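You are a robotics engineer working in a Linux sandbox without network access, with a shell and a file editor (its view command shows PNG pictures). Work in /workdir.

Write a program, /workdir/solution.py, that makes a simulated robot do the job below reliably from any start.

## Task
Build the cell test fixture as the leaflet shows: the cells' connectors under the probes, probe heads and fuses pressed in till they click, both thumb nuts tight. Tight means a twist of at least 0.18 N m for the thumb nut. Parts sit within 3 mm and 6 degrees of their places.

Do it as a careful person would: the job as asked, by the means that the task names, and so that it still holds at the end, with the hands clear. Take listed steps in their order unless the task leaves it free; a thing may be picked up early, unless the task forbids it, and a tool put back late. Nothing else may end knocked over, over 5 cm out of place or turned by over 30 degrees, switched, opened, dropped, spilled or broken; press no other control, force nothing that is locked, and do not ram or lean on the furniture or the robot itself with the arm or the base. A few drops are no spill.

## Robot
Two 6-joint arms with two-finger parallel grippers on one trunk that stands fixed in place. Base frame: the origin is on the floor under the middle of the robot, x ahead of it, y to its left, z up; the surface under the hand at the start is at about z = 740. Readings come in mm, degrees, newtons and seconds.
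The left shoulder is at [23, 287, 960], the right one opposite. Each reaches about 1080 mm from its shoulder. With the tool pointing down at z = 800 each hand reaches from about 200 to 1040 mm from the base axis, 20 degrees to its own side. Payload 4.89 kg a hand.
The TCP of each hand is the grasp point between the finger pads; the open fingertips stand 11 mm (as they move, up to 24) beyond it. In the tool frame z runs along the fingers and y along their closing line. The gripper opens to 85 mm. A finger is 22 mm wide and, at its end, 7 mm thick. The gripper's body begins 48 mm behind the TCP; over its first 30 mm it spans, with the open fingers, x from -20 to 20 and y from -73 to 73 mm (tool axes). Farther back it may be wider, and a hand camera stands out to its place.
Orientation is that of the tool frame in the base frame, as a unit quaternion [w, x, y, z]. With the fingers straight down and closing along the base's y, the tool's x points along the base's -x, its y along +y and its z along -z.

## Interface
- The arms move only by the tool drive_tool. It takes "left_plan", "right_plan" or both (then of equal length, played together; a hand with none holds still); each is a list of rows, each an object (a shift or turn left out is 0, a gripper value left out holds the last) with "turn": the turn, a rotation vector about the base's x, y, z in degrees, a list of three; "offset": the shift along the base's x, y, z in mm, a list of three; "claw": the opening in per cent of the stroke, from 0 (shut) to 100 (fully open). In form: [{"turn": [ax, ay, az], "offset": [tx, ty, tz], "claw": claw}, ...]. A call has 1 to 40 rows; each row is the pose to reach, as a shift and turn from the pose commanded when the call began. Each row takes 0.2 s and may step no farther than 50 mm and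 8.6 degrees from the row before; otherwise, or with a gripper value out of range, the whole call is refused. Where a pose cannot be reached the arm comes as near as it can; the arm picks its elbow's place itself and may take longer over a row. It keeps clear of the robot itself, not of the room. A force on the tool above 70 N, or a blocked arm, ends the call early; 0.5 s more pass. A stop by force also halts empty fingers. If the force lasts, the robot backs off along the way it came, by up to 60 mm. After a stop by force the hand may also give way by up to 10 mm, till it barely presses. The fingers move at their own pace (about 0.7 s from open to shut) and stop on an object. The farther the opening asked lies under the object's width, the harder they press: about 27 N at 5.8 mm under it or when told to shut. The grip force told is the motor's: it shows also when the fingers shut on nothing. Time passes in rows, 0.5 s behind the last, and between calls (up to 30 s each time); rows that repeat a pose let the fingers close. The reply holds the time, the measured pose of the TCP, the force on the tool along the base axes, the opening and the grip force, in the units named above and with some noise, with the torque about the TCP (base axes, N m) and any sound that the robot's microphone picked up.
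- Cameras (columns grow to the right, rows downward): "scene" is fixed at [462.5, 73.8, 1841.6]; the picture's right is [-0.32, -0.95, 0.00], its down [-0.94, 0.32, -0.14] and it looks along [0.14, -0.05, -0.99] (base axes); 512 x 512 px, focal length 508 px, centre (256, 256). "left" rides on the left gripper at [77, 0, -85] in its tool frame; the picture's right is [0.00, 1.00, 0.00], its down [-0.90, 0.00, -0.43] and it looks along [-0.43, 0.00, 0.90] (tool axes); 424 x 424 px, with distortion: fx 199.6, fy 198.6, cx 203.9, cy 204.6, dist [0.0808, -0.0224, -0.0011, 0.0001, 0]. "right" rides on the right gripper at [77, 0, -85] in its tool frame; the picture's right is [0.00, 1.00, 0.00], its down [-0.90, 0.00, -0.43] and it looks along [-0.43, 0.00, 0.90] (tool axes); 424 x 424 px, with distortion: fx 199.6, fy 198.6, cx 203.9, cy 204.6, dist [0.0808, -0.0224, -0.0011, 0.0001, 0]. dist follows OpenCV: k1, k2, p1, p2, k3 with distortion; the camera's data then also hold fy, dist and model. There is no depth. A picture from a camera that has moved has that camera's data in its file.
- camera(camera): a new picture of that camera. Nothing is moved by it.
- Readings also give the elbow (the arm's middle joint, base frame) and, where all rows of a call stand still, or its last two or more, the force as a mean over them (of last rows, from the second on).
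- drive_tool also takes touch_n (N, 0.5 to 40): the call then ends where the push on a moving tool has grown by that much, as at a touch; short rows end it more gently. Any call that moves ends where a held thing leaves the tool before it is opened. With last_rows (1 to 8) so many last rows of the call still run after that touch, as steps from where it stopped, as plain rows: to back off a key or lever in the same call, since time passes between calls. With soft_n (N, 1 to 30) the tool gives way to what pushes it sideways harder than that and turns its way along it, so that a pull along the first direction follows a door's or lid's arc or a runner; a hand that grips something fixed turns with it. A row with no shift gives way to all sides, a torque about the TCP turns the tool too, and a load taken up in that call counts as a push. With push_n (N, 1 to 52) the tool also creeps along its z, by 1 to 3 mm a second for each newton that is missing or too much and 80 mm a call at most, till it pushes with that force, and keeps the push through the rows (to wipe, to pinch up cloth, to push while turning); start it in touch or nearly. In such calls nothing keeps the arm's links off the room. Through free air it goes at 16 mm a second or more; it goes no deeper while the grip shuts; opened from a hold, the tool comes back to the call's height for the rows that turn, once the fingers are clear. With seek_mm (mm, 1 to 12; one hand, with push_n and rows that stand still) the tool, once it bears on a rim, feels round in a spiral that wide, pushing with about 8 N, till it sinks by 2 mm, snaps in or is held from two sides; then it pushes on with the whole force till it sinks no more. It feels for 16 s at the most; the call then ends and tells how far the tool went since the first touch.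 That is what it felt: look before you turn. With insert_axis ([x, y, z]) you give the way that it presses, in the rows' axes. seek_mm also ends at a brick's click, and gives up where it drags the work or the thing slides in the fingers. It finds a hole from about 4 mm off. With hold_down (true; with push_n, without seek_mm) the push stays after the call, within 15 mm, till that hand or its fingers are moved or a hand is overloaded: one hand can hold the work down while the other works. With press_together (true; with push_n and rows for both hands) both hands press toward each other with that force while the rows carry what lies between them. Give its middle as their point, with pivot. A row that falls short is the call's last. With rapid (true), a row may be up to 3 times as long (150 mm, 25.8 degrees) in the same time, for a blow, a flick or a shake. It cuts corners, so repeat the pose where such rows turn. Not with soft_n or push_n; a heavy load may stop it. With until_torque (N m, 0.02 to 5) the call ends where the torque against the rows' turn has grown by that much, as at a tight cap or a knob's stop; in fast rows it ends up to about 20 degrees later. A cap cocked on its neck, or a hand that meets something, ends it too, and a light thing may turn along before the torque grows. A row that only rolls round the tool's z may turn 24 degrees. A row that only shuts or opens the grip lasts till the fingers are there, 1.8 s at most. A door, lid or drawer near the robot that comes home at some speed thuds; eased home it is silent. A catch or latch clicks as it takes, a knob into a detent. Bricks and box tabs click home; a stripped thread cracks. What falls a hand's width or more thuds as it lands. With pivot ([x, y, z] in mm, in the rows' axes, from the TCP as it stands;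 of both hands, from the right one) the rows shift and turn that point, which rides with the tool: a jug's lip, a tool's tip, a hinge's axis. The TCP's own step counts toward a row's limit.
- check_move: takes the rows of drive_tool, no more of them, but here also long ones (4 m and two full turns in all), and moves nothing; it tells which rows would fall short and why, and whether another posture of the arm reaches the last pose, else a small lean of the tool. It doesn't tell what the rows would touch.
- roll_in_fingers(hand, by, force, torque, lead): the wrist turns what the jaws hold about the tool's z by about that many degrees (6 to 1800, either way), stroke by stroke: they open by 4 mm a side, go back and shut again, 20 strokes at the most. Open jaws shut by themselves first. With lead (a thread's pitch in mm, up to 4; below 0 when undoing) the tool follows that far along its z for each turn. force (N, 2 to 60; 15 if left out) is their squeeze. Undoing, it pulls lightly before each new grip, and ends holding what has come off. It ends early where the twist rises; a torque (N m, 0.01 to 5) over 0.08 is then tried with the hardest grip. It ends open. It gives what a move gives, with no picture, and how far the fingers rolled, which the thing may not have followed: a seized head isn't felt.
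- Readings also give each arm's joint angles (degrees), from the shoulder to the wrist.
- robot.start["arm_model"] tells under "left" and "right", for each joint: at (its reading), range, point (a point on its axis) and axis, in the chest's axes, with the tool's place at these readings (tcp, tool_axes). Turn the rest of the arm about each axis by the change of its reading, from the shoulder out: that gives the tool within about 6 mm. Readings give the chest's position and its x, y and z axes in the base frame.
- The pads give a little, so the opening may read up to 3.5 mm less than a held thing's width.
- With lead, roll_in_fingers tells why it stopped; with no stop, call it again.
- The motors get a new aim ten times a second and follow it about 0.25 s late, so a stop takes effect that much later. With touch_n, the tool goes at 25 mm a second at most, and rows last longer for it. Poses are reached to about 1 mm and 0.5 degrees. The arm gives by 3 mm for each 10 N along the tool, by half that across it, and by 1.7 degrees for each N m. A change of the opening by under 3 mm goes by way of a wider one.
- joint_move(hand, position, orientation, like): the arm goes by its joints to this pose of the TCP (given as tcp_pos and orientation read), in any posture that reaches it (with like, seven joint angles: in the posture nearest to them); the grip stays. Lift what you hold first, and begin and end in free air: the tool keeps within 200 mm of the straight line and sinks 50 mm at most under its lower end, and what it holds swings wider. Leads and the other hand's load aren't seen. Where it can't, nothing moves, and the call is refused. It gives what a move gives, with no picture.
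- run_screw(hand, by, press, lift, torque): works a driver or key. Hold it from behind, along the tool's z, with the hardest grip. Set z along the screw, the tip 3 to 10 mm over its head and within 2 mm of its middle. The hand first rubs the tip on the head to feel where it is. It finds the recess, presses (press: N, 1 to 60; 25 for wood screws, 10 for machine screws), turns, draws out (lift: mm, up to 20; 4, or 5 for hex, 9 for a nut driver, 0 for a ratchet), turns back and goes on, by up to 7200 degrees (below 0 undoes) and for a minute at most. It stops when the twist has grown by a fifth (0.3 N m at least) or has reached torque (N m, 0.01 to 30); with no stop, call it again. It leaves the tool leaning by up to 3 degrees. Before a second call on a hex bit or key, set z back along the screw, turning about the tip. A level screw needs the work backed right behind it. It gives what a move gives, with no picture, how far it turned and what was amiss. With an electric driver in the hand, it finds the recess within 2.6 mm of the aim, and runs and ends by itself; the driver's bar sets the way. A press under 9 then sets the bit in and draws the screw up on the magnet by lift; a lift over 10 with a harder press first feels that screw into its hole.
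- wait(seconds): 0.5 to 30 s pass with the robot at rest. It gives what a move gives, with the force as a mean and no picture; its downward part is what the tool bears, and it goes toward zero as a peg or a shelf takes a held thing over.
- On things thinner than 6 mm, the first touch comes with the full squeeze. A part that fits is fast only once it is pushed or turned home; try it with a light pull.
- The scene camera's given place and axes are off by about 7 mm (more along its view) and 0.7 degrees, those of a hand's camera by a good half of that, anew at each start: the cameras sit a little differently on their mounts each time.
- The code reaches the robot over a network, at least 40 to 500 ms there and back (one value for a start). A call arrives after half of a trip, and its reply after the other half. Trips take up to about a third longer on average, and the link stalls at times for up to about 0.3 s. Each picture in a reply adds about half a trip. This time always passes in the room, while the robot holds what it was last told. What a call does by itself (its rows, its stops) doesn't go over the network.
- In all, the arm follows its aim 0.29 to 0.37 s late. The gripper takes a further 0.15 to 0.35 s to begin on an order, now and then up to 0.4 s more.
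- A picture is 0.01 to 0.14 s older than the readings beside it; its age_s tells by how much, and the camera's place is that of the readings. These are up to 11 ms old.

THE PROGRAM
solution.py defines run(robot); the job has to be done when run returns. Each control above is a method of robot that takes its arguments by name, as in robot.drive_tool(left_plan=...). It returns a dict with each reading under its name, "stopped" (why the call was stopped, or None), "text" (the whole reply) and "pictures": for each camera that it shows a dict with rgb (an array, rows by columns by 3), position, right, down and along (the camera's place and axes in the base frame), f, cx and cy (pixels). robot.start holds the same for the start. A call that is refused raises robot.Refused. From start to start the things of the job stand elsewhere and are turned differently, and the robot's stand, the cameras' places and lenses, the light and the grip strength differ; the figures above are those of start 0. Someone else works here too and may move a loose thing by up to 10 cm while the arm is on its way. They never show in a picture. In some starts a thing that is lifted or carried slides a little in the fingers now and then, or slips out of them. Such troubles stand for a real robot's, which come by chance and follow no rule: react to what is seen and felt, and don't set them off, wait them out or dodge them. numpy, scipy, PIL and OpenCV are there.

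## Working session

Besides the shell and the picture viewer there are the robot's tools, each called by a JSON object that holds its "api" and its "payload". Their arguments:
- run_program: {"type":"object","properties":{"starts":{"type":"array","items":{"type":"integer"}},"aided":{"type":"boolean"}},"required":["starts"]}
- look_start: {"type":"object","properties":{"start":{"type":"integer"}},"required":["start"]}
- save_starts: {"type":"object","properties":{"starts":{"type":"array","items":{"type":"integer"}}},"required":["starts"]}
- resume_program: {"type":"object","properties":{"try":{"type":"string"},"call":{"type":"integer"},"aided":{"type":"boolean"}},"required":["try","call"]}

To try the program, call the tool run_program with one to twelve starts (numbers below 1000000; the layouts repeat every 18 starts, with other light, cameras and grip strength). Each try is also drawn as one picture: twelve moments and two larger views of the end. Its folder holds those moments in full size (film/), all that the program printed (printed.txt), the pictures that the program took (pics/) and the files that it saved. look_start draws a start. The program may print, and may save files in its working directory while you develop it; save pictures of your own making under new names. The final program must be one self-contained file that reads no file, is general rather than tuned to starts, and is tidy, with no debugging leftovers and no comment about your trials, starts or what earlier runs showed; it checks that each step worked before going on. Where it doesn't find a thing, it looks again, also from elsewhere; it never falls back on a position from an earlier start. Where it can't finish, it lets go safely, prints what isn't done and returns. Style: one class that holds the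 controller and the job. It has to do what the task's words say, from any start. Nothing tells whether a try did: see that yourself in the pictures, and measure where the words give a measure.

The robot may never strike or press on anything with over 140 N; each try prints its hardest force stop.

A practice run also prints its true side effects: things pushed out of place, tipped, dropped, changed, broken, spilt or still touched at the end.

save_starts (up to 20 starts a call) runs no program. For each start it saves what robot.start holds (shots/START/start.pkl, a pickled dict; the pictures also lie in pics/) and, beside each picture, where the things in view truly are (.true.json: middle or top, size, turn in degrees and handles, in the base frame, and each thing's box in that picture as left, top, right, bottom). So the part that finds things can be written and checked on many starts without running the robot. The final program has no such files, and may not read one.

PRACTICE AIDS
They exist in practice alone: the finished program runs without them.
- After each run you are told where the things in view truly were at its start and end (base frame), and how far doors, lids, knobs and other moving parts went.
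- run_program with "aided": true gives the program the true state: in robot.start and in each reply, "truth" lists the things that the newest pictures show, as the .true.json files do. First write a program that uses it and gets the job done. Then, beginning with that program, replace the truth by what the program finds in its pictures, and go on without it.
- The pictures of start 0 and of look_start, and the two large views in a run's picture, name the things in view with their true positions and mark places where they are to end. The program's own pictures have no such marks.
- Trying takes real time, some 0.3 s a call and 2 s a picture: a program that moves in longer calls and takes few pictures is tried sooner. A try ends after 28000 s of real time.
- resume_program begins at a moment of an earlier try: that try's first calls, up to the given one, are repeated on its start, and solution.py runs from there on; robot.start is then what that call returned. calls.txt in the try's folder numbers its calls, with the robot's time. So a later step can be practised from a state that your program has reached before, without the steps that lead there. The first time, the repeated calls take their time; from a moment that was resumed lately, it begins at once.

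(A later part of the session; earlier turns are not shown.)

```bash
cd /workdir && ls && wc -l src/*.py && cat build.py && cat src/a_geometry.py
```

```text
build.py
pics
runs
shots
solution.py
src
start0
tmp
  189 src/a_geometry.py
  130 src/b_parts.py
  272 src/c_vision.py
   63 src/d_arms.py
  644 src/e_job.py
 1298 total
import sys,glob
src='\n\n'.join(open(f).read() for f in sorted(glob.glob('/workdir/src/*.py')))
if 'debug' in sys.argv[1:]: src+='\n\n'+open('/workdir/tmp/debug.py').read()
for a in sys.argv[1:]:
    if ':' in a: r,n=a.split(':'); src+=f'\n_RESUME = ({r!r}, {int(n)})\n'
    if a.endswith('.py'): src+='\n'+open('/workdir/tmp/'+a).read()
open('/workdir/solution.py','w').write(src)
"""Builds the cell test fixture with two arms, guided by their hand cameras and force readings.

Lengths are in mm and angles in degrees. A pose is a 4 x 4 matrix. A thing's own frame has its
origin in the middle of its underside.
"""
from collections import namedtuple
from functools import cache
from itertools import product
from types import SimpleNamespace

import cv2
import numpy as np
from scipy.ndimage import map_coordinates
from scipy.spatial.transform import Rotation

# ---------------------------------------------------------------- poses


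def shift(x=0.0, y=0.0, z=0.0):
    pose = np.eye(4)
    pose[:3, 3] = x, y, z
    return pose


def turn(x=0.0, y=0.0, z=0.0):
    pose = np.eye(4)
    pose[:3, :3] = cv2.Rodrigues(np.radians([x, y, z], dtype=float))[0]
    return pose


def motion(values):
    return shift(*values[:3]) @ turn(*values[3:6])


def inverse(pose):
    return np.linalg.inv(pose)


def carry(pose, points):
    return np.asarray(points) @ pose[:3, :3].T + pose[:3, 3]


def turn_between(start, end):
    return Rotation.from_matrix(end[:3, :3] @ start[:3, :3].T).as_rotvec(degrees=True)


def between(start, end, share):
    pose = turn(*share * turn_between(start, end)) @ start
    pose[:3, 3] = start[:3, 3] + share * (end - start)[:3, 3]
    return pose


def yaw_of(pose):
    return np.degrees(np.arctan2(pose[1, 0], pose[0, 0]))


def tilt_of(axis):
    return np.degrees(np.arccos(np.clip(axis[2], -1, 1)))


def length(vector):
    return np.linalg.norm(vector, axis=-1)


def wrapped(angle):
    return (angle + 180.0) % 360.0 - 180.0


# ---------------------------------------------------------------- shapes
# A shape is a list of upright blocks. A block with no height is a mark on a surface.

Block = namedtuple("Block", "round x y wide deep foot top tone")


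def box(x, y, wide, deep, foot, top, tone=None):
    return Block(False, x, y, wide, deep, foot, top, tone)


def disc(x, y, across, foot, top, tone=None):
    return Block(True, x, y, across, across, foot, top, tone)


def solids(blocks):
    return [block for block in blocks if block.top > block.foot]


def skin(block, step):
    """Points all over a block's surface, at most step apart."""
    size = np.array([block.wide, block.deep, block.top - block.foot])
    counts = np.maximum(np.ceil(size / step).astype(int) + 1, [5, 5, 2] if block.round else 2)
    unit = np.array(list(product(*(np.linspace(-1, 1, count) for count in counts))))
    unit = unit[np.abs(unit).max(1) == 1]
    if block.round:
        flat = unit[:, :2]
        flat *= (np.abs(flat).max(1) / np.maximum(length(flat), 1e-9))[:, None]
    return unit * size / 2 + [block.x, block.y, (block.top + block.foot) / 2]


@cache
def hull(block):
    return skin(block, 60)


def gaps_to(blocks, points):
    """How far each point is from a shape; below zero where it lies inside."""
    nearest = np.full(len(points), np.inf)
    for block in solids(blocks):
        half = np.array([block.wide, block.deep, block.top - block.foot]) / 2
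        offset = np.abs(points - [block.x, block.y, (block.top + block.foot) / 2])
        if block.round:
            offset[:, 0], offset[:, 1] = length(offset[:, :2]), 0
        beyond = offset - half
        nearest = np.minimum(nearest, length(np.maximum(beyond, 0)) + np.minimum(beyond.max(1), 0))
    return nearest


def distance(blocks, points):
    return gaps_to(blocks, points).min() if len(points) else np.inf


def joined(pairs):
    return tuple(np.concatenate(column) for column in zip(*pairs))


def line(start, end, step):
    """Points along a straight edge, clear of its ends, and the way that it runs at each."""
    span = length(end - start)
    count = max(1, int((span - 1.5) / step))
    share = (0.75 + (np.arange(count) + 0.5) / count * (span - 1.5)) / span
    return start + share[:, None] * (end - start), np.tile((end - start) / span, (count, 1))


def rim(block, z, step):
    """Points round a block at height z, and the way that the edge runs at each."""
    a, b = block.wide / 2, block.deep / 2
    if block.round:
        angle = np.linspace(0, 2 * np.pi, max(12, int(2 * np.pi * a / step)), endpoint=False)
        flat = a * np.c_[np.cos(angle), np.sin(angle)]
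        ways = np.c_[-np.sin(angle), np.cos(angle), 0 * angle]
        return np.c_[flat + [block.x, block.y], 0 * angle + z], ways
    corners = np.array([[-a, -b, 0], [a, -b, 0], [a, b, 0], [-a, b, 0]]) + [block.x, block.y, z]
    return joined(line(p, q, step) for p, q in zip(corners, np.roll(corners, -1, 0)))


def hidden(points, eye, blocks, margin):
    """Which points lie behind one of the blocks, these grown by margin, as seen from eye."""
    ray = eye - points
    ray[np.abs(ray) < 1e-9] = 1e-9
    result = np.zeros(len(points), bool)
    for block in solids(blocks):
        half = np.array([block.wide, block.deep, block.top - block.foot]) / 2 + margin
        start = points - [block.x, block.y, (block.top + block.foot) / 2]
        one, two = (-half - start) / ray, (half - start) / ray
        enter, leave = np.minimum(one, two), np.maximum(one, two)
        if block.round:
            square = (ray[:, :2] ** 2).sum(1)
            middle = -(ray[:, :2] * start[:, :2]).sum(1) / square
            inside = middle ** 2 - ((start[:, :2] ** 2).sum(1) - half[0] ** 2) / square
            span = np.sign(inside) * np.sqrt(np.abs(inside))
            enter[:, :2], leave[:, :2] = (middle - span)[:, None], (middle + span)[:, None]
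        result |= np.maximum(enter.max(1), 0) < np.minimum(leave.min(1), 1)
    return result


def top_edges(blocks, _eye, step):
    return joined(rim(block, block.top, step) for block in blocks)


def outline_edges(blocks, eye, step):
    """The edges that bound a shape as seen from eye, and those of its marks."""
    found = []
    for block in solids(blocks):
        found += [rim(block, block.top, step), rim(block, block.foot, step)]
        if block.round:
            away = eye[:2] - [block.x, block.y]
            spread = np.arccos(min(1.0, block.wide / 2 / max(length(away), 1e-6)))
            angle = np.arctan2(away[1], away[0]) + np.array([spread, -spread])
            uprights = block.wide / 2 * np.c_[np.cos(angle), np.sin(angle)]
        else:
            uprights = np.array(list(product((-0.5, 0.5), repeat=2))) * [block.wide, block.deep]
        for x, y in uprights + [block.x, block.y]:
            found.append(line(np.array([x, y, block.foot]), np.array([x, y, block.top]), step))
    points, ways = joined(found)
    aside = np.cross(points - eye, ways)
    aside *= 0.2 / np.maximum(length(aside), 1e-9)[:, None]
    inner = [hidden(eye + 2 * (points + side * aside - eye), eye, blocks, 0) for side in (1, -1)]
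    bounding = ~(inner[0] & inner[1])
    marks = [rim(block, block.top, step) for block in blocks if block.top == block.foot]
    return joined([(points[bounding], ways[bounding]), *marks])
```

```bash
cd /workdir && cat src/b_parts.py src/d_arms.py
```

```text
# ---------------------------------------------------------------- the fixture and its parts

PLATE = 18.0
POST_X, POST_Y, POST_TOP = 90.0, 42.5, 72.0
WINDOW_X = 34.0
SOCKET_XS, SOCKET_Y, SOCKET_TOP = (40.0, 82.0), -44.5, 33.0
NEST_FLOOR = 9.0
CELL_REST_X, CELL_REST_TOP = 43.0, 14.0
SIGNS = (1, -1)
ON_END, ON_FACE, ON_TOP = turn(y=90), turn(x=90), turn(x=180)


def make_kind(name, blocks, symmetry, grips=(), low=1.5, by_outline=False, falls=(),
              reversible=False):
    """A kind of thing.

    symmetry: the turn after which it looks the same, 0 if it is round.
    grips: for each axis that the fingers may close along, (its direction, the width there).
    low: how far above its underside the fingertips have to stay.
    by_outline: whether its flanks look like its top, so that its outline is what can be measured.
    falls: the turns that take it from upright to the other stances in which it can rest.
    reversible: whether either end may be its top.
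    """
    step = max(6.0, max(block.deep for block in blocks) / 20)
    body = np.concatenate([skin(block, step) for block in solids(blocks)])
    body = body[gaps_to(blocks, body) > -1]
    stances = [shift(z=-carry(fall, body)[:, 2].min()) @ fall for fall in (np.eye(4), *falls)]
    return SimpleNamespace(
        name=name, blocks=blocks, symmetry=symmetry, grips=grips, low=low, by_outline=by_outline,
        stances=stances, reversible=reversible, body=body, height=body[:, 2].max(),
        radius=length(body[:, :2]).max())


def nest_kind(name, deep, hole_y, tone):
    wide, wall, corner, top = 48.6, 3.3, 17, 14
    blocks = [box(0, 0, wide, deep, 0, NEST_FLOOR, tone)]
    for end in SIGNS:
        blocks += [box(0, end * (deep - wall) / 2, wide, wall, NEST_FLOOR, top, tone),
                   disc(0, end * hole_y, 6.5, NEST_FLOOR, NEST_FLOOR)]
        blocks += [box(side * (wide - wall) / 2, end * (deep - corner) / 2, wall, corner,
                       NEST_FLOOR, top, tone) for side in SIGNS]
    return make_kind(name, blocks, 180, [(0, wide)])


def cell_kind(name, long, wide):
    flap, top = 14.6, 3.2
    blocks = [box(-flap / 2, 0, long - flap, wide, 0, top, "foil"),
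              box((long - flap) / 2, 0, flap, wide - 1.3, 0, 1.3, "foil"),
              box(long / 2 - 28.3, 8.1, 21.5, 13.7, top, top, "label"),
              box(long / 2 - 10.1, -11.4, 4.2, 7.6, 1.3, 1.3, "brass")]
    return make_kind(name, blocks, 360, [(90, wide)], low=-0.3, by_outline=True)


def fuse_kind(tone):
    blocks = [box(0, 0, 25.3, 11.6, 12, 29.6, tone), box(0, 0, 19.5, 6, 0, 12, tone)]
    return make_kind(tone + " fuse", blocks, 180, [(90, 12), (0, 26)], low=13.5, by_outline=True,
                     falls=(ON_END, ON_FACE, ON_TOP))


BASE = make_kind("base", [
    box(0, 0, 219.6, 134.7, 0, PLATE, "brown"),
    box(-50, -58.5, 95.6, 12.3, PLATE, PLATE, "white"),
    box(61, -47.5, 86, 30, PLATE, SOCKET_TOP, "dark"),
    *(box(x, SOCKET_Y, 20.8, 8.8, SOCKET_TOP, SOCKET_TOP) for x in SOCKET_XS),
    *(box(x, -58.1, 24.2, 8.3, SOCKET_TOP, SOCKET_TOP, tone)
      for x, tone in zip(SOCKET_XS, ("red", "yellow"))),
    *(disc(side * POST_X, POST_Y, 4, PLATE, POST_TOP) for side in SIGNS),
    *(disc(x, y, 3, PLATE, 24.7) for x, y in ((-45, 39.5), (-45, -20.5), (22.6, 39.5), (22.6, 9.5))),
], 360)
LONG_NEST = nest_kind("long nest", 99.6, 30, "white")
SHORT_NEST = nest_kind("short nest", 69.4, 15, "violet")
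LONG_CELL = cell_kind("long cell", 88.1, 36.6)
SHORT_CELL = cell_kind("short cell", 57.6, 37.8)
SLEEVE = make_kind("sleeve", [disc(0, 0, 18, 0, 26, "brass"), disc(0, 0, 8.6, 26, 26, "bore")],
                   0, [(90, 18)], by_outline=True, falls=(ON_END,), reversible=True)
BAR = make_kind("bar", [
    box(0, 0, 208.2, 28.3, 0, 10, "white"), box(0, 0, 25, 21, 10, 18, "dark"),
    *(disc(side * POST_X, 0, 8.7, 10, 10) for side in SIGNS),
    *(box(side * WINDOW_X, 0, 18.5, 13, 10, 10, "gap") for side in SIGNS),
], 180, [(90, 28)])
HEAD = make_kind("probe head", [
    box(0, 0, 25.4, 19, 22, 37.6, "green"), box(0, 0, 16, 12, 7, 22, "green"), box(0, 0, 6, 2, 0, 7),
], 180, [(90, 20), (0, 26)], low=23.5, by_outline=True, falls=(ON_END, ON_FACE, ON_TOP))
BUSH = make_kind("bush", [disc(0, 0, 22, 0, 10, "white"), disc(0, 0, 8.6, 10, 10, "gap")],
                 0, [(90, 22)], falls=(ON_END,), reversible=True)
NUT = make_kind("thumb nut", [disc(0, 0, 27.5, 10, 20, "dark"), disc(0, 0, 17.7, 0, 10, "dark")],
                0, [(90, 28)], by_outline=True, falls=(ON_END, ON_TOP))
RED_FUSE, YELLOW_FUSE = fuse_kind("red"), fuse_kind("yellow")
HOLDER = make_kind("parts holder", [
    box(0, 0, 210, 44, 0, 26, "white"),
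    *(box(x, 0, 19.5, 15.4, 26, 26, "gap") for x in (-75, 25)),
    *(box(x, 0, 21.4, 9.6, 26, 26, "gap") for x in (-25, 75)),
], 360)
CELL_REST = make_kind("cell rest", [
    box(0, 0, 170, 100, 0, 4, "white"),
    box(CELL_REST_X, 0, 37, 88, 4, 4, "foil"), box(-CELL_REST_X, 0, 38, 58, 4, 4, "foil"),
], 360)
LEAFLET = make_kind("leaflet", [
    box(40, 0, 80, 420, 0, 0, "paper"), box(45, -135, 50, 90, 0, 0, "brown"),
    box(100, 0, 40, 440, 0, 0, "any"),
    *(box((193 + x) / 2, 0, 193 - x, 420, x * 1.73, x * 1.73 + 26.5) for x in np.arange(10) * 15.3),
], 360)

# ---------------------------------------------------------------- the hands

DOWN = turn(y=180)
PAD_HALF = 11.0


def fingertip(opening):
    """How far the fingertips stand beyond the TCP at this opening."""
    return np.interp(opening, [0, 12, 28, 48, 66, 85], [23.8, 24.2, 23.8, 21.1, 17.2, 10.6])


def hand_shape(opening):
    """The gripper in its tool frame, without the camera."""
    tip, half = fingertip(opening), opening / 2
    blocks = [disc(0, 0, 76, -135, -68)]
    for side in SIGNS:
        for wide, inner, outer, start, end in (
                (22, half, half + 7.5, 0, 19), (22, half, half + 13, 19, 38),
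                (28, half, half + 22, 36, 44), (28, half, half + 31, 44, 62),
                (40, half - 4, half + 12, 40, 62), (40, 0, half / 2 + 45, 62, 100)):
            blocks.append(box(0, side * (inner + outer) / 2, wide, outer - inner,
                              tip - end, tip - start))
    return blocks


CAMERA_SHAPE = [box(66, 0, 76, 50, -125, -68), disc(0, 0, 100, -290, -130)]
CAMERA_CORNERS = np.concatenate([hull(block) for block in CAMERA_SHAPE])
# ---------------------------------------------------------------- the arms

SIDES = {"left": 1, "right": -1}
ARM_REACH, WRIST_ASIDE, WRIST_LINK, TOOL_LENGTH, JOINT_RADIUS = 805.0, 134.0, 100.0, 242.0, 62.0


def arm_at(shoulder, side, pose):
    """How the arm stands for a tool pose: its heading, its spare reach and its wrist's joints."""
    centre = pose[:3, 3] - TOOL_LENGTH * pose[:3, 2]
    out = centre - shoulder
    aside = np.arcsin(min(1.0, WRIST_ASIDE / length(out[:2])))
    heading = np.arctan2(out[1], out[0]) + side * aside
    across = np.array([-np.sin(heading), np.cos(heading), 0])
    link = np.cross(pose[:3, 2], across)
    first = centre - WRIST_LINK * link / length(link)
    forearm = first + side * WRIST_ASIDE * across
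    return SimpleNamespace(heading=np.degrees(heading), joints=np.array([centre, first, forearm]),
                           spare=ARM_REACH - length(forearm - shoulder))


def coordinates(pose, heading):
    """A tool pose as place, lean and spin, the spin within half a turn of the arm's heading."""
    lean = np.cross([0, 0, -1], pose[:3, 2])
    lean *= tilt_of(-pose[:3, 2]) / max(length(lean), 1e-9)
    spin = yaw_of(turn(*-lean) @ pose @ DOWN)
    return np.r_[pose[:3, 3], lean[:2], heading + wrapped(spin - heading)]


def tool_pose(values):
    return shift(*values[:3]) @ turn(*values[3:5]) @ turn(z=values[5]) @ DOWN


def alike(kind, pose):
    """The poses that differ from this one only by the thing's symmetry."""
    ends = [pose, pose @ shift(z=kind.height) @ ON_TOP] if kind.reversible else [pose]
    return [end @ turn(z=yaw) for end in ends for yaw in range(0, 360, kind.symmetry or 30)]


def apart(kind, one, two):
    """By how much a thing is shifted and turned between two poses, its symmetry aside."""
    two = min(alike(kind, two), key=lambda pose: length(turn_between(pose, one)))
    angle = length(turn_between(one, two)) if kind.symmetry else tilt_of(two[:3, 2] @ one[:3, :3])
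    middle = [0, 0, kind.height / 2]
    return length(carry(one, middle) - carry(two, middle)), angle


def grasp_on(kind, direction, width, angle, poses):
    """The tool's pose in a part's frame, as deep as the floor under each of its poses allows.

    The fingers close along direction, and lean by angle about that line.
    """
    block = kind.blocks[0]
    middle = np.array([0, 0, block.top - min(8, (block.top - block.foot) / 2)])
    axes = turn(z=direction - 90) @ turn(y=angle) @ DOWN
    ups = [pose[2, :3] for pose in poses]
    aside = np.clip(12 * np.mean(ups, 0) @ axes[:3, 0], -6, 6)
    depth = 6.0
    for up in ups:
        floor = kind.low if up[2] > 0.9 else (kind.body @ up).min() + 1.5
        slope = up @ axes[:3, 0]
        room = up @ middle + aside * slope - PAD_HALF * abs(slope) - floor
        depth = min(depth, room / max(-up @ axes[:3, 2], 0.1))
    return shift(*middle) @ axes @ shift(aside, 0, depth - fingertip(width))
```

```bash
cd /workdir && cat src/c_vision.py
```

```text
# ---------------------------------------------------------------- pictures

SWATCHES = {"table": (52, 103, 155), "violet": (62, 106, 196), "brown": (150, 108, 73),
            "green": (77, 168, 102), "scarlet": (208, 68, 66), "pink": (235, 140, 138),
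            "gold": (230, 200, 75), "straw": (250, 232, 130), "white": (150, 150, 150)}
BLENDS = {"red": {"scarlet": 1, "pink": 1}, "yellow": {"gold": 1, "straw": 1},
          "brass": {"yellow": 1, "brown": 1, "white": 0.3}, "bore": {"brown": 1, "dark": 1}}
UNSEEN = 0.3


def chroma(colours):
    logs = np.log(colours / colours.mean(-1, keepdims=True) + 0.1)
    return logs - logs.mean(-1, keepdims=True)


def tones_of(rgb):
    """Each pixel's share in each tone, with the table's blue as the measure of light and cast."""
    rgb = cv2.GaussianBlur(rgb, (0, 0), 0.6) + 1
    red, green, blue = np.moveaxis(rgb, -1, 0)
    table = rgb[(blue > 1.25 * green) & (green > 1.4 * red) & (blue > 60)]
    if len(table) > 3000:
        rgb = rgb * SWATCHES["table"] / np.median(table, 0)
    swatches = chroma(np.array(list(SWATCHES.values())) + 4.0)
    apart = ((chroma(rgb + 4)[..., None, :] - swatches) ** 2).sum(-1)
    shares = np.exp((apart.min(-1, keepdims=True) - apart) / 0.008)
    tones = dict(zip(SWATCHES, np.moveaxis(shares / shares.sum(-1, keepdims=True), -1, 0)))
    grey, brightness = tones["white"], rgb.mean(-1)
    tones["white"] = grey * np.interp(brightness, [105, 135], [0, 1])
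    tones["dark"] = grey * np.interp(brightness, [105, 135], [1, 0])
    tones["foil"] = grey * np.interp(brightness, [90, 220], [1, 0])
    tones["label"] = grey - tones["foil"]
    tones["paper"] = 1 - tones["table"]
    for name, blend in BLENDS.items():
        tones[name] = sum(share * tones[tone] for tone, share in blend.items())
    return {name: shares.astype(np.float32) for name, shares in tones.items()}


def make_view(picture, mount, blockers):
    """A picture with its camera. mount corrects the camera's given pose; blockers hide things."""
    given = np.eye(4)
    axes = np.array([picture["right"], picture["down"], picture["along"]], float).T
    given[:3, :3], given[:3, 3] = Rotation.from_matrix(axes).as_matrix(), picture["position"]
    rgb = np.asarray(picture["rgb"], np.float32)
    return SimpleNamespace(
        rgb=rgb, tones=tones_of(rgb), given=given, mount=mount, blockers=blockers,
        focal=np.array([picture["f"], picture.get("fy", picture["f"])]),
        centre=np.array([picture["cx"], picture["cy"]]), dist=picture.get("dist", np.zeros(5)))


def camera_pose(view, mount=None):
    return view.given @ motion(view.mount if mount is None else mount)


def project(view, points, mount=None):
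    local = carry(inverse(camera_pose(view, mount)), points)
    depth = np.maximum(local[..., 2], 1.0)
    a, b = np.clip(local[..., 0] / depth, -1.5, 1.5), np.clip(local[..., 1] / depth, -1.5, 1.5)
    k1, k2, p1, p2 = view.dist[:4]
    square = a * a + b * b
    scale = 1 + k1 * square + k2 * square * square
    return view.centre + view.focal * np.stack(
        [a * scale + 2 * p1 * a * b + p2 * (square + 2 * a * a),
         b * scale + 2 * p2 * a * b + p1 * (square + 2 * b * b)], -1)


def fill(canvas, pixels, value):
    outline = cv2.convexHull(np.round(pixels * 16).astype(np.int32))
    cv2.fillConvexPoly(canvas, outline, value, shift=4)


def free_pixels(view, blockers):
    """The part of a picture that neither the hand nor one of the blockers covers."""
    free = np.ones(view.rgb.shape[:2], np.float32)
    for blocks, pose in [*view.blockers, *blockers]:
        for block in blocks:
            fill(free, project(view, carry(pose, hull(block))), 0)
    return cv2.erode(free, np.ones((3, 3)))


# ---------------------------------------------------------------- finding things by their tones


def ground(views, tones, blockers, middle, span, pitch):
    """Maps of the tones on a level square round middle, as the steepest views show them."""
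    half = int(span / pitch / 8 + 1) * 8
    spots, coarse = (np.dstack([*np.meshgrid(steps, steps), np.zeros((len(steps),) * 2)]) + middle
                     for steps in (np.arange(0.5 - half, half) * pitch,
                                   np.arange(4 - half, half, 8) * pitch))
    total = np.full(spots.shape[:2], 1e-6, np.float32)
    maps = {tone: UNSEEN * total for tone in tones}
    for view in views:
        away = coarse - camera_pose(view)[:3, 3]
        pixels, weight = (cv2.resize(values.astype(np.float32), total.shape) for values in
                          (project(view, coarse), (away[..., 2] / length(away)) ** 8))
        weight *= cv2.remap(free_pixels(view, blockers), pixels, None, cv2.INTER_NEAREST)
        total += weight
        for tone in tones:
            maps[tone] += weight * cv2.remap(view.tones[tone], pixels, None, cv2.INTER_LINEAR)
    return spots, {tone: shares / total for tone, shares in maps.items()}


def table_outline(views, middle, span):
    """The corners of the table top, as far as the views show it."""
    spots, maps = ground(views, ["table"], [], middle, span, 4)
    blue = cv2.erode((maps["table"] > 0.7).astype(np.uint8), np.ones((5, 5)))
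    _, labels, sizes, _ = cv2.connectedComponentsWithStats(blue)
    largest = labels == 1 + sizes[1:, cv2.CC_STAT_AREA].argmax()
    return cv2.convexHull(spots[largest][:, :2].astype(np.float32))[:, 0]


def stencils(kind, pose, eye, pitch):
    """For each tone, the weights that score a thing at this pose on the level z = 0.

    The tones of its top count for it, and its main tone counts against it just outside its outline.
    """
    blocks = [block for block in kind.blocks if block.tone]
    tones = list(dict.fromkeys(block.tone for block in blocks))
    bodies = [carry(pose, hull(block)) for block in blocks]
    shadows = [(eye + (body - eye) * eye[2] / (eye[2] - body[:, 2:]))[:, :2] for body in bodies]
    uppers = [body[:, 2] > body[:, 2].mean() - 0.01 for body in bodies]
    fine, band = pitch / 3, max(5.5, kind.radius / 20)
    half = int((max(np.abs(shadow).max() for shadow in shadows) + band + 4) / pitch)
    size = 2 * half + 1
    labels = np.full((3 * size,) * 2, 255, np.uint8)
    for index in np.argsort([body[:, 2].max() + 0.01 * number * pose[2, 2]
                             for number, body in enumerate(bodies)]):
        corners = shadows[index] / fine + 3 * half + 1
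        fill(labels, corners, 254)
        fill(labels, corners[uppers[index]], tones.index(blocks[index].tone))
    areas = {tone: labels == index for index, tone in enumerate(tones)}
    bare = labels == 255
    outside = cv2.distanceTransform(np.uint8(bare | areas.pop("any", False)), cv2.DIST_L2, 3) * fine
    against = bare & (outside > 1.5) & (outside < 1.5 + band) | areas.pop("gap", False)
    weights = {tone: area / np.sqrt(area.sum() + 1) for tone, area in areas.items()}
    total = sum(weight.sum() for weight in weights.values())
    weights[tones[0]] -= against * weights[tones[0]].sum() / against.sum()
    return {tone: 9 * cv2.resize(weight / total, (size, size), interpolation=cv2.INTER_AREA)
            for tone, weight in weights.items()}


def search(kind, stance, views, blockers, middle, span, outline):
    """The best score (1 at most) and pose of a thing within span of middle and in the outline.

    stance is how it rests, as its pose on the level of middle when it is not turned.
    """
    pitch = max(1.0, span / 270, min(kind.radius / 36, 3.5), np.sqrt(kind.radius * span) / 55)
    period = kind.symmetry if abs(stance[2, 2]) > 0.98 else 360
    yaws = np.arange(0, max(period, 1), min(15, 90 * pitch / kind.radius))
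    level = middle + [0, 0, carry(stance, hull(kind.blocks[0]))[:, 2].max()]
    eye = camera_pose(views[0])[:3, 3] - level if len(views) == 1 else np.array([0, 0, 1e4])
    tones = {block.tone for block in kind.blocks} - {None, "gap", "any"}
    spots, maps = ground(views, tones, blockers, level, span + min(kind.radius, 120) + 10, pitch)
    allowed = np.zeros(spots.shape[:2], np.uint8)
    fill(allowed, (outline - spots[0, 0, :2]) / pitch, 1)
    barred = (allowed == 0) | (np.abs(spots - level).max(-1) > span)
    best = -np.inf, None
    for yaw in yaws:
        pose = shift(z=middle[2] - level[2]) @ turn(z=yaw) @ stance
        scores = sum(cv2.filter2D(maps[tone], -1, weights)
                     for tone, weights in stencils(kind, pose, eye, pitch).items())
        scores[barred] = -1
        place = np.unravel_index(scores.argmax(), scores.shape)
        if scores[place] > best[0]:
            best = scores[place], shift(*spots[place]) @ pose
    return best


# ---------------------------------------------------------------- measuring things by their edges


def trace(view, kind, pose, reach, blockers):
    """Looks for a thing's edges within reach pixels of where they are expected."""
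    eye = camera_pose(view)[:3, 3]
    own_eye = carry(inverse(pose), eye)
    step = max(1.0, 2 * length(own_eye) / view.focal[0])
    points, ways = (outline_edges if kind.by_outline else top_edges)(kind.blocks, own_eye, step)
    placed = carry(pose, points)
    pixels = project(view, placed)
    seen = ~hidden(points, own_eye, kind.blocks, -0.05)
    seen &= ((pixels > reach + 3) & (pixels < view.rgb.shape[0] - reach - 4)).all(1)
    for blocks, where in [*view.blockers, *blockers]:
        back = inverse(where)
        seen &= ~hidden(carry(back, placed), carry(back, eye), blocks, 0.5)
    along = project(view, carry(pose, points + 0.1 * ways)) - pixels
    seen &= length(along) > 0.03 * view.focal[0] / length(placed - eye)
    points, pixels, along = points[seen], pixels[seen], along[seen]
    normals = along[:, ::-1] * [1, -1] / length(along)[:, None]
    steps = np.arange(-reach - 1, reach + 1.01, 0.25)
    spots = pixels[:, None] + steps[:, None] * normals[:, None]
    colours = np.stack([map_coordinates(view.rgb[..., channel], spots.T[::-1], order=1).T
                        for channel in range(3)], -1)
    slope = length(colours[:, 6:] - colours[:, :-6]) / 1.5
    before, middle, after = slope[:, :-2], slope[:, 1:-1], slope[:, 2:]
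    offsets = steps[4:-4]
    merit = np.where((middle >= before) & (middle > after) & (middle > 6),
                     np.sqrt(middle) * np.exp(-(offsets / reach) ** 2), 0)
    best = np.arange(len(points)), merit.argmax(1)
    bend = np.minimum(before[best] - 2 * middle[best] + after[best], -1e-6)
    offset = offsets[best[1]] + 0.125 * (before[best] - after[best]) / bend
    met = merit[best] > 0
    return SimpleNamespace(
        view=view, sought=len(points), points=points[met], normals=normals[met],
        pixels=(pixels + offset[:, None] * normals)[met],
        weights=np.minimum(middle[best] / 40, 1)[met])


def misses(traced, pose, mount=None):
    """How many pixels each traced edge point lies from the thing at this pose."""
    expected = project(traced.view, carry(pose, traced.points), mount)
    return ((expected - traced.pixels) * traced.normals).sum(1)


def slopes(function, values):
    """A function's result and its Jacobian at values."""
    result = function(values)
    return result, np.array([(function(values + nudge) - result) / 1e-3
                             for nudge in 1e-3 * np.eye(len(values))]).T


def fit(kind, pose, views, blockers, spread, reaches=(4, 3, 2, 1.5), axes=np.eye(4)):
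    """Moves a pose till the thing's edges lie on those seen; also gives the share that does.

    spread is how far it may be off: three shifts and three turns, along the given axes.
    """
    frame = axes.copy()
    frame[:3, 3] = carry(pose, [0, 0, kind.height / 2])
    own = inverse(frame) @ pose
    doubt = np.diag(1 / np.square(np.maximum(spread, 1e-3)))
    change = np.zeros(6)
    for reach in reaches:
        traces = [trace(view, kind, frame @ motion(change) @ own, reach, blockers) for view in views]
        for _ in range(3):
            errors, jacobian = slopes(lambda values: np.concatenate(
                [misses(traced, frame @ motion(values) @ own) for traced in traces]), change)
            weights = np.concatenate([traced.weights for traced in traces])
            weighted = jacobian.T * weights / (1 + (4 * errors / reach) ** 2)
            change -= np.linalg.solve(weighted @ jacobian + doubt, weighted @ errors + doubt @ change)
    support = np.sum(np.abs(errors) < 0.8) / max(sum(traced.sought for traced in traces), 20)
    return frame @ motion(change) @ own, support


def fit_mount(things, views):
    """Corrects the mount that the views share by things that lie flat on known levels."""
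    mount = views[0].mount
    for reach in (9, 7, 5, 4, 3, 2, 2, 1.5):
        traces = [[trace(view, thing.kind, thing.pose, reach, shapes_of(things, thing))
                   for view in views] for thing in things]
        for _ in range(3):
            doubt = 1 / np.square([4, 4, 4, 0.5, 0.5, 0.5] + [10, 10, 5] * len(things))
            normal, gradient = np.diag(doubt), doubt * np.pad(mount, (0, 3 * len(things)))
            for index, thing in enumerate(things):
                errors, jacobian = slopes(lambda values: np.concatenate(
                    [misses(traced, slid(thing.pose, values[6:]), values[:6])
                     for traced in traces[index]]), np.pad(mount, (0, 3)))
                weights = np.concatenate([traced.weights for traced in traces[index]])
                weighted = jacobian.T * weights / (1 + (4 * errors / reach) ** 2)
                unknowns = np.r_[:6, 6 + 3 * index:9 + 3 * index]
                normal[np.ix_(unknowns, unknowns)] += weighted @ jacobian
                gradient[unknowns] += weighted @ errors
            change = -np.linalg.solve(normal, gradient)
            mount += change[:6]
            for thing, values in zip(things, change[6:].reshape(-1, 3)):
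                thing.pose = slid(thing.pose, values)


def slid(pose, values):
    return pose @ shift(*values[:2]) @ turn(z=values[2])


def shapes_of(things, *but):
    return [(thing.kind.blocks, thing.pose) for thing in things
            if thing.pose is not None and not any(thing is other for other in but)]
```

```bash
cd /workdir && sed -n 1,420p src/e_job.py
```

```text
# ---------------------------------------------------------------- the job

# Each step: the kind of part, its seat on the base, and how far above the seat it first meets it.
STEPS = [
    (LONG_NEST, shift(-45, 9.5, PLATE), 7), (SHORT_NEST, shift(22.6, 24.5, PLATE), 7),
    (LONG_CELL, shift(-45, 9.5, PLATE + NEST_FLOOR) @ turn(z=90), 5),
    (SHORT_CELL, shift(22.6, 24.5, PLATE + NEST_FLOOR) @ turn(z=90), 5),
    *((SLEEVE, shift(side * POST_X, POST_Y, PLATE), 54) for side in SIGNS),
    (BAR, shift(0, POST_Y, PLATE + 26), 28),
    *((HEAD, shift(side * WINDOW_X, POST_Y, PLATE + 14), 22) for side in SIGNS),
    *((BUSH, shift(side * POST_X, POST_Y, PLATE + 36), 18) for side in SIGNS),
    *((NUT, shift(side * POST_X, POST_Y, PLATE + 46), 8) for side in SIGNS),
    *((kind, shift(x, SOCKET_Y, SOCKET_TOP - 12), 12)
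      for kind, x in zip((RED_FUSE, YELLOW_FUSE), SOCKET_XS)),
]
CELLS, PLUGS = (LONG_CELL, SHORT_CELL), (HEAD, RED_FUSE, YELLOW_FUSE)
BENCH_MIDDLE, BENCH_SPAN = (720.0, 0.0), 640
NEAR_VIEWS = [(560, 430, 0), (560, 130, 0)]
FAR_VIEWS = [(820, 80, -90), (800, 400, 90), (740, 330, 0)]
RELAYS = [(560, 0), (450, 120), (450, -120), (700, 0)]
FOUND, SEEN, CLEAR = 0.3, 0.35, 0.7
STROKE = 85.0
GIVE = 0.47
NUT_TORQUE, NUT_LEAD = 0.26, 1.25

# Where a part is to be put: on which thing (None for the table), its possible poses there, how far
# above them it first meets something, and how far the hand may lean.
Place = namedtuple("Place", "anchor poses entry lean")


class Setback(Exception):
    """A step did not work out, but may be tried again."""


class FixtureBuilder:
    """Drives the two arms, keeps track of the things on the table and builds the fixture."""

    def __init__(self, robot):
        self.robot = robot
        self.reading = robot.start
        chest = np.array(robot.start["chest position"])
        self.shoulders = {hand: chest + robot.start["arm_model"][hand]["point"][0] for hand in SIDES}
        self.aims = {hand: self.tool(hand) for hand in SIDES}
        self.mounts = {hand: np.zeros(6) for hand in SIDES}
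        self.levels = dict.fromkeys(SIDES, 740.0)
        self.hand = "left"
        self.held = None
        self.sunk = 0.0
        self.clicked = False
        self.views = []
        self.outline = None
        self.base, self.leaflet, self.holder, self.rest = (
            SimpleNamespace(kind=kind, pose=None) for kind in (BASE, LEAFLET, HOLDER, CELL_REST))
        self.parts = [SimpleNamespace(kind=kind, pose=None, last=None, seat=seat, entry=entry,
                                      fitted=False) for kind, seat, entry in STEPS]
        self.things = [self.base, self.leaflet, self.holder, self.rest, *self.parts]

    # ------------------------------------------------------------ readings and plain moves

    def tool(self, hand=None):
        hand = hand or self.hand
        pose = shift(*self.reading[f"{hand}_tcp_pos"])
        w, x, y, z = self.reading[f"{hand}_orientation"]
        pose[:3, :3] = Rotation.from_quat([x, y, z, w]).as_matrix()
        return pose

    def opening(self):
        return self.reading[f"{self.hand}_width"]

    def level(self):
        return self.levels[self.hand]

    def aim(self):
        """The best guess of the commanded pose.

        Every move lands with a little scatter, and a push leaves the command under the tool.
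        """
        aim, tool = self.aims[self.hand], self.tool()
        near = length((aim - tool)[:3, 3]) < 4
        return shift(z=-self.sunk) @ (between(aim, tool, 0.5) if near else tool)

    def drive(self, rows, **options):
        self.reading = self.robot.drive_tool(**{f"{self.hand}_plan": rows}, **options)
        self.clicked |= any(sound in self.reading["text"] for sound in ("snap", "click"))
        if self.held and self.opening() < self.held.width - 6:
            part, self.held, self.sunk = self.held.part, None, 0.0
            part.pose, part.last = None, self.tool()[:3, 3]
            raise Setback("it slipped out of the fingers")
        return self.reading["stopped"]

    def arm(self, pose, hand=None):
        hand = hand or self.hand
        return arm_at(self.shoulders[hand], SIDES[hand], pose)

    def sweep(self, start, goal):
        """The poses of a straight move that keeps the wrist within its range."""
        one, two = (coordinates(pose, self.arm(pose).heading) for pose in (start, goal))
        step = two - one
        count = int(max(length(step[:3]) / 40, (length(step[3:5]) + abs(step[5])) / 7.5)) + 1
        return [tool_pose(one + step * (index + 1) / count) for index in range(count)]

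    def move(self, goal, **options):
        """Goes straight to a pose. Gives the reason if it was stopped."""
        start, self.sunk = self.aim(), 0.0
        poses = self.sweep(start, goal)
        for first in range(0, len(poses), 22):
            leg = poses[first:first + 22]
            stopped = self.drive([{"offset": (pose - start)[:3, 3].tolist(),
                                   "turn": turn_between(start, pose).tolist()}
                                  for pose in leg + leg[-1:]], **options)
            start = self.aims[self.hand] = self.tool() if stopped else leg[-1]
            if stopped:
                return stopped
        return None

    def go(self, goal):
        stopped = self.move(goal)
        if stopped or length((self.tool() - goal)[:3, 3]) > 15:
            raise Setback(f"a move fell short ({stopped})")

    def settle(self, goal, points, tolerance):
        """Repeats small moves till these points of the tool frame are where the goal has them."""
        for attempt in range(12):
            error = np.abs(carry(self.tool(), points) - carry(goal, points))
            limit = np.array(tolerance) * (1 + attempt / 8)
            if length(error[:, :2]).max() < limit[0] and error[:, 2].max() < limit[1]:
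                return
            if self.move(shift(z=limit[1] * 0.5 * (-1) ** attempt) @ goal, touch_n=6):
                return

    def grip(self, opening):
        if abs(opening - self.opening()) > 3 or self.reading[f"{self.hand}_grasp_force"] > 5:
            self.drive([{"claw": float(np.clip(100 * opening / STROKE, 0, 100))}] * 2)

    def push(self, force, rows, **options):
        """Creeps straight down till the hand pushes with this force. Gives how far it went."""
        height = self.tool()[2, 3]
        self.drive([{"offset": [0, 0, 0]}] * rows, push_n=force, insert_axis=[0, 0, -1], **options)
        self.aims[self.hand] = self.tool()
        self.sunk = GIVE * max(0.0, self.reading[f"{self.hand}_force"][2])
        return height - self.tool()[2, 3]

    # ------------------------------------------------------------ moves among the things

    def obstacles(self, *but):
        but += (self.held.part,) if self.held else ()
        return np.concatenate([np.zeros((0, 3))] + [
            carry(thing.pose, thing.kind.body) for thing in self.things
            if thing.pose is not None and not any(thing is other for other in but)])

    def clearance(self, pose, opening, points, hand=None, loaded=True):
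        """How near the hand, its wrist and what it holds come to these points or the table."""
        joints = self.arm(pose, hand).joints
        local = carry(inverse(pose), points)
        near = local[length(local) < 170]
        high = points[points[:, 2] > joints[:, 2].min() - JOINT_RADIUS - 40]
        gaps = [distance(hand_shape(opening), near),
                distance(CAMERA_SHAPE, local[local[:, 2] < -20]),
                carry(pose, CAMERA_CORNERS)[:, 2].min() - self.level(),
                joints[:, 2].min() - self.level() - JOINT_RADIUS,
                *(length(high - joint).min(initial=np.inf) - JOINT_RADIUS for joint in joints)]
        if self.held and loaded:
            gaps.append(distance(self.held.part.kind.blocks, carry(inverse(self.held.pose), near)))
        return min(gaps)

    def reachable(self, pose):
        """The pose, drawn toward the shoulder as far as it is out of reach."""
        for _ in range(80):
            if self.arm(pose).spare > -6:
                break
            inward = (self.shoulders[self.hand] - pose[:3, 3])[:2]
            pose = shift(*5 * inward / length(inward)) @ pose
        return pose

    def above(self, pose, opening=0.0):
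        """The lowest pose over this one at which the hand and its load are well clear."""
        opening, points = max(opening, self.opening()), self.obstacles()
        lowest = carry(pose, [0, 0, fingertip(opening)])[2]
        if self.held:
            lowest = min(lowest, carry(pose @ self.held.pose, self.held.part.kind.body)[:, 2].min())
        for rise in max(0.0, self.level() + 55 - lowest) + np.arange(0, 260, 8):
            raised = self.reachable(shift(z=rise) @ pose)
            if self.clearance(raised, opening, points) > 16:
                return raised
        raise Setback("there is no room for the hand")

    def rise(self):
        goal = self.above(self.tool())
        if length((goal - self.tool())[:3, 3]) > 5:
            self.go(goal)

    def travel(self, goal):
        """Goes to a pose in free air, over or round what stands between."""
        self.rise()
        start, points = self.tool(), self.obstacles()
        floor = max(start[2, 3], goal[2, 3])
        for back, rise in product((0, 100, 200), (0, 25, 50, 80, 130)):
            ends = [self.reachable(shift(-back, 0, floor + rise - pose[2, 3]) @ pose)
                    for pose in (start, goal)]
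            corners = [start, *ends, goal]
            if back + rise == 0 and abs(start[2, 3] - goal[2, 3]) < 25:
                corners = [start, goal]
            poses = [pose for pair in zip(corners, corners[1:]) for pose in self.sweep(*pair)[:-1]]
            if all(self.clearance(pose, self.opening(), points) > 12 for pose in poses):
                for corner, following in zip(corners[1:], corners[2:]):
                    if min(length((corner - other)[:3, 3]) for other in (self.tool(), following)) > 8:
                        self.go(corner)
                self.go(goal)
                return
        raise Setback("there is no free way for the hand")

    def park(self):
        self.travel(shift(430, 480 * SIDES[self.hand], self.level() + 280) @ DOWN)

    def use(self, hand):
        if hand != self.hand:
            self.park()
            self.hand = hand

    def hands(self):
        """The hands that are free to work, the one in use first."""
        return [self.hand] + [hand for hand in SIDES if hand != self.hand and not self.held]

    # ------------------------------------------------------------ looking

    def look(self):
        picture = self.robot.camera(camera=self.hand)["pictures"][self.hand]
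        blockers = [(hand_shape(self.opening()), self.tool())]
        if self.held:
            blockers.append((self.held.part.kind.blocks, self.tool() @ self.held.pose))
        return make_view(picture, self.mounts[self.hand], blockers)

    def look_round(self, place, stations):
        """Pictures of a place from several sides; each station is a spin and a height."""
        self.rise()
        if not self.held:
            self.grip(STROKE)
        heading, views = self.arm(shift(*place) @ DOWN).heading, []
        for spin, height in stations:
            pose = shift(*place[:2], self.level() + height) @ turn(z=heading + spin) @ DOWN
            self.travel(self.above(pose))
            views.append(self.look())
        return views

    def scan(self, spots):
        """Takes pictures of the table from above with both hands."""
        for hand in self.hands():
            self.use(hand)
            for x, y, yaw in spots:
                side = SIDES[hand]
                pose = shift(x, y * side, self.level() + 220) @ turn(z=yaw * side) @ DOWN
                if self.clearance(pose, STROKE, self.obstacles()) > 30:
                    self.travel(self.reachable(pose))
                    self.grip(STROKE)
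                    self.views.append(self.look())
            spots = spots[::-1]

    def blockers(self, thing):
        """The shapes that may hide a thing, or be taken for it."""
        but = [thing, self.held.part] if self.held else [thing]
        return shapes_of(self.things, *but)

    def masks(self, thing, height):
        """Those parts of the blockers that rise above the level on which a thing rests."""
        return [([block for block in blocks
                  if carry(pose, hull(block))[:, 2].max() > height + 2 or height < self.level() + 2],
                 pose) for blocks, pose in self.blockers(thing)]

    def spot(self, thing):
        """Looks for an upright thing all over the table in the pictures of the scans."""
        middle, span = np.array([*BENCH_MIDDLE, self.level()]), BENCH_SPAN
        if thing.kind in CELLS and self.rest.pose is not None:
            along = CELL_REST_X if thing.kind is LONG_CELL else -CELL_REST_X
            middle, span = carry(self.rest.pose, [along, 0, CELL_REST_TOP]), 25
        score, pose = search(thing.kind, np.eye(4), self.views, self.masks(thing, middle[2]),
                             middle, span, self.outline)
        thing.pose = pose if score > FOUND else None

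    def survey(self):
        """Finds the things on the table and calibrates both hands."""
        self.hand = "right"
        self.park()
        self.hand = "left"
        middle = np.array([*BENCH_MIDDLE, self.level()])
        for spots in (NEAR_VIEWS, FAR_VIEWS):
            self.scan(spots)
            self.outline = table_outline(self.views, middle, BENCH_SPAN + 60)
            self.leaflet.pose = None
            self.spot(self.base)
            self.spot(self.leaflet)
        large = [part for part in self.parts if part.kind.radius > 25]
        for thing in (self.holder, self.rest, *large):
            self.spot(thing)
        if self.base.pose is None:
            raise Setback("the base is not to be seen")
        for hand in self.hands():
            self.use(hand)
            self.calibrate()
        for kind in (*PLUGS, SLEEVE, NUT, BUSH):
            for part in self.parts:
                if part.kind is kind:
                    self.spot(part)

    def free_spot(self, near, room, *but):
        """The place closest to near that has bare table all round it."""
        middle = np.array([*near[:2], self.level()])
        spots, maps = ground(self.views, ["table"], [], middle, 350, 5)
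        free = np.uint8(maps["table"] > 0.8)
        for x, y, _ in (self.obstacles(*but) - spots[0, 0]) / 5:
            cv2.circle(free, (round(x), round(y)), 1, 0, -1)
        gaps = 5 * cv2.distanceTransform(np.pad(free, 1), cv2.DIST_L2, 5)[1:-1, 1:-1]
        cost = length(spots - middle) + 20 * np.maximum(room - gaps, 0)
        return spots[np.unravel_index(cost.argmin(), cost.shape)]

    def calibrate(self):
        """Feels the table's height, and measures how the hand's camera sits on its mount."""
        shoulder = self.shoulders[self.hand]
        place = min((thing.pose[:3, 3] for thing in (self.base, self.holder)
                     if thing.pose is not None), key=lambda point: length(point - shoulder))
        spot = self.free_spot(place + 0.1 * (shoulder - place), 60)
        self.grip(0)
        self.travel(shift(*spot) @ shift(z=130) @ DOWN)
        self.go(shift(z=-75) @ self.tool())
        self.push(4, 28)
        if self.push(4, 5) > 0.5 and self.push(4, 20) > 20:
            raise Setback("the table is not where it should be")
        self.levels[self.hand] = self.tool()[2, 3] - fingertip(0)
        self.go(shift(z=110) @ self.tool())
        views = self.look_round(place, ((-135, 130), (-45, 170), (45, 130), (135, 170)))
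        near = [thing for thing in (self.base, self.holder, *self.parts) if thing.pose is not None
                and not thing.kind.by_outline and length(thing.pose[:3, 3] - place) < 220]
        for thing in near:
            thing.pose[2, 3] = self.level()
        fit_mount(near, views)
        self.views += views

    def measure(self, thing, pose, views, depth=1.0, tilt=0.0):
        """Fits a thing's edges, starting from a pose. Gives the pose found and its support."""
        spins_unseen = not thing.kind.symmetry and abs(pose[2, 2]) > 0.9
        spread = [4, 4, depth, tilt, tilt, 0 if spins_unseen else 8]
        return fit(thing.kind, pose, views, self.blockers(thing), spread)

    def sight(self, thing, view):
        """Measures a thing anew, round where it was. Gives by how much it has shifted and turned."""
        kind, before = thing.kind, thing.pose
        middle = np.array([*before[:2, 3], carry(before, kind.body)[:, 2].min()])
        best = self.measure(thing, before, [view])
        for span in (20, 130):
            if best[1] < CLEAR:
                score, pose = search(kind, shift(*-middle) @ before, [view],
                                     self.masks(thing, middle[2]), middle, span, self.outline)
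                found = self.measure(thing, pose, [view])
                if score > FOUND and found[1] > best[1] + 0.05:
                    best = found
        if best[1] < SEEN:
            return np.inf, np.inf
        self.update(thing, min(alike(kind, best[0]),
                               key=lambda pose: length(turn_between(pose, before))))
        return apart(kind, before, thing.pose)

    def update(self, thing, pose):
        if thing is self.base:
            for part in self.parts:
                if part.fitted:
                    part.pose = pose @ inverse(thing.pose) @ part.pose
        thing.pose = pose

    def supports(self, thing, place):
        """The level surfaces near a place on which a thing may rest: their heights and outlines."""
        yield self.level(), self.outline
        for blocks, pose in self.blockers(thing):
            for block in solids(blocks):
                corners = carry(pose, hull(block))
                if (thing.kind.grips and blocks is not LEAFLET.blocks and block.deep > 25
                        and block.wide > 30 and length((corners - place)[:, :2]).min() < 130):
                    yield corners[:, 2].max(), corners[:, :2]

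    def locate(self, thing, place):
        """Looks for a thing near a place from three sides, however it lies. Tells if it is there."""
        pose = shift(*place[:2], self.level() + 100) @ DOWN
        self.use(max(self.hands(), key=lambda hand: min(self.arm(pose, hand).spare, 0)))
        views = self.look_round(place, ((-120, 100), (0, 100), (120, 100)))
        guesses = [self.base.pose @ thing.seat] if thing.kind.grips else []
        for stance, (height, outline) in product(thing.kind.stances, self.supports(thing, place)):
            score, pose = search(thing.kind, stance, views, self.masks(thing, height),
                                 np.array([*place[:2], height]), 170, outline)
            if score > FOUND:
                guesses.append(pose)
        best = None, SEEN
        for guess, (depth, tilt, doubt) in product(guesses, ((1, 0, 0), (5, 15, 0.1))):
            pose, support = self.measure(thing, guess, views, depth, tilt)
            if support - doubt > best[1]:
                best = pose, support - doubt
        if best[0] is not None:
            self.update(thing, best[0])
        return best[0] is not None

    def seek(self, part):
        """Looks for a part where it was last, and then all over the table."""
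        if part.last is not None and self.locate(part, part.last):
            return
        self.views, tried = [], []
        self.scan(NEAR_VIEWS + FAR_VIEWS)
        middle = np.array([*BENCH_MIDDLE, self.level()])
        for _ in range(3):
            _, pose = max((search(part.kind, stance, self.views, self.blockers(part) + tried, middle,
                                  BENCH_SPAN, self.outline) for stance in part.kind.stances),
                          key=lambda found: found[0])
            if self.locate(part, pose[:3, 3]):
                return
            tried.append(([disc(0, 0, 200, 0, 1)], shift(*pose[:2, 3], self.level())))
        raise Setback("it is not to be found")

    # ------------------------------------------------------------ choosing a grasp

    def strain(self, hand, pose, opening, points, rise, lean=60):
        """What speaks against working at this tool pose; infinite where it cannot be done."""
        tilt = tilt_of(-pose[:3, 2])
        if tilt > lean + 3 or abs(pose[2, 1]) > 0.3:
            return np.inf
```

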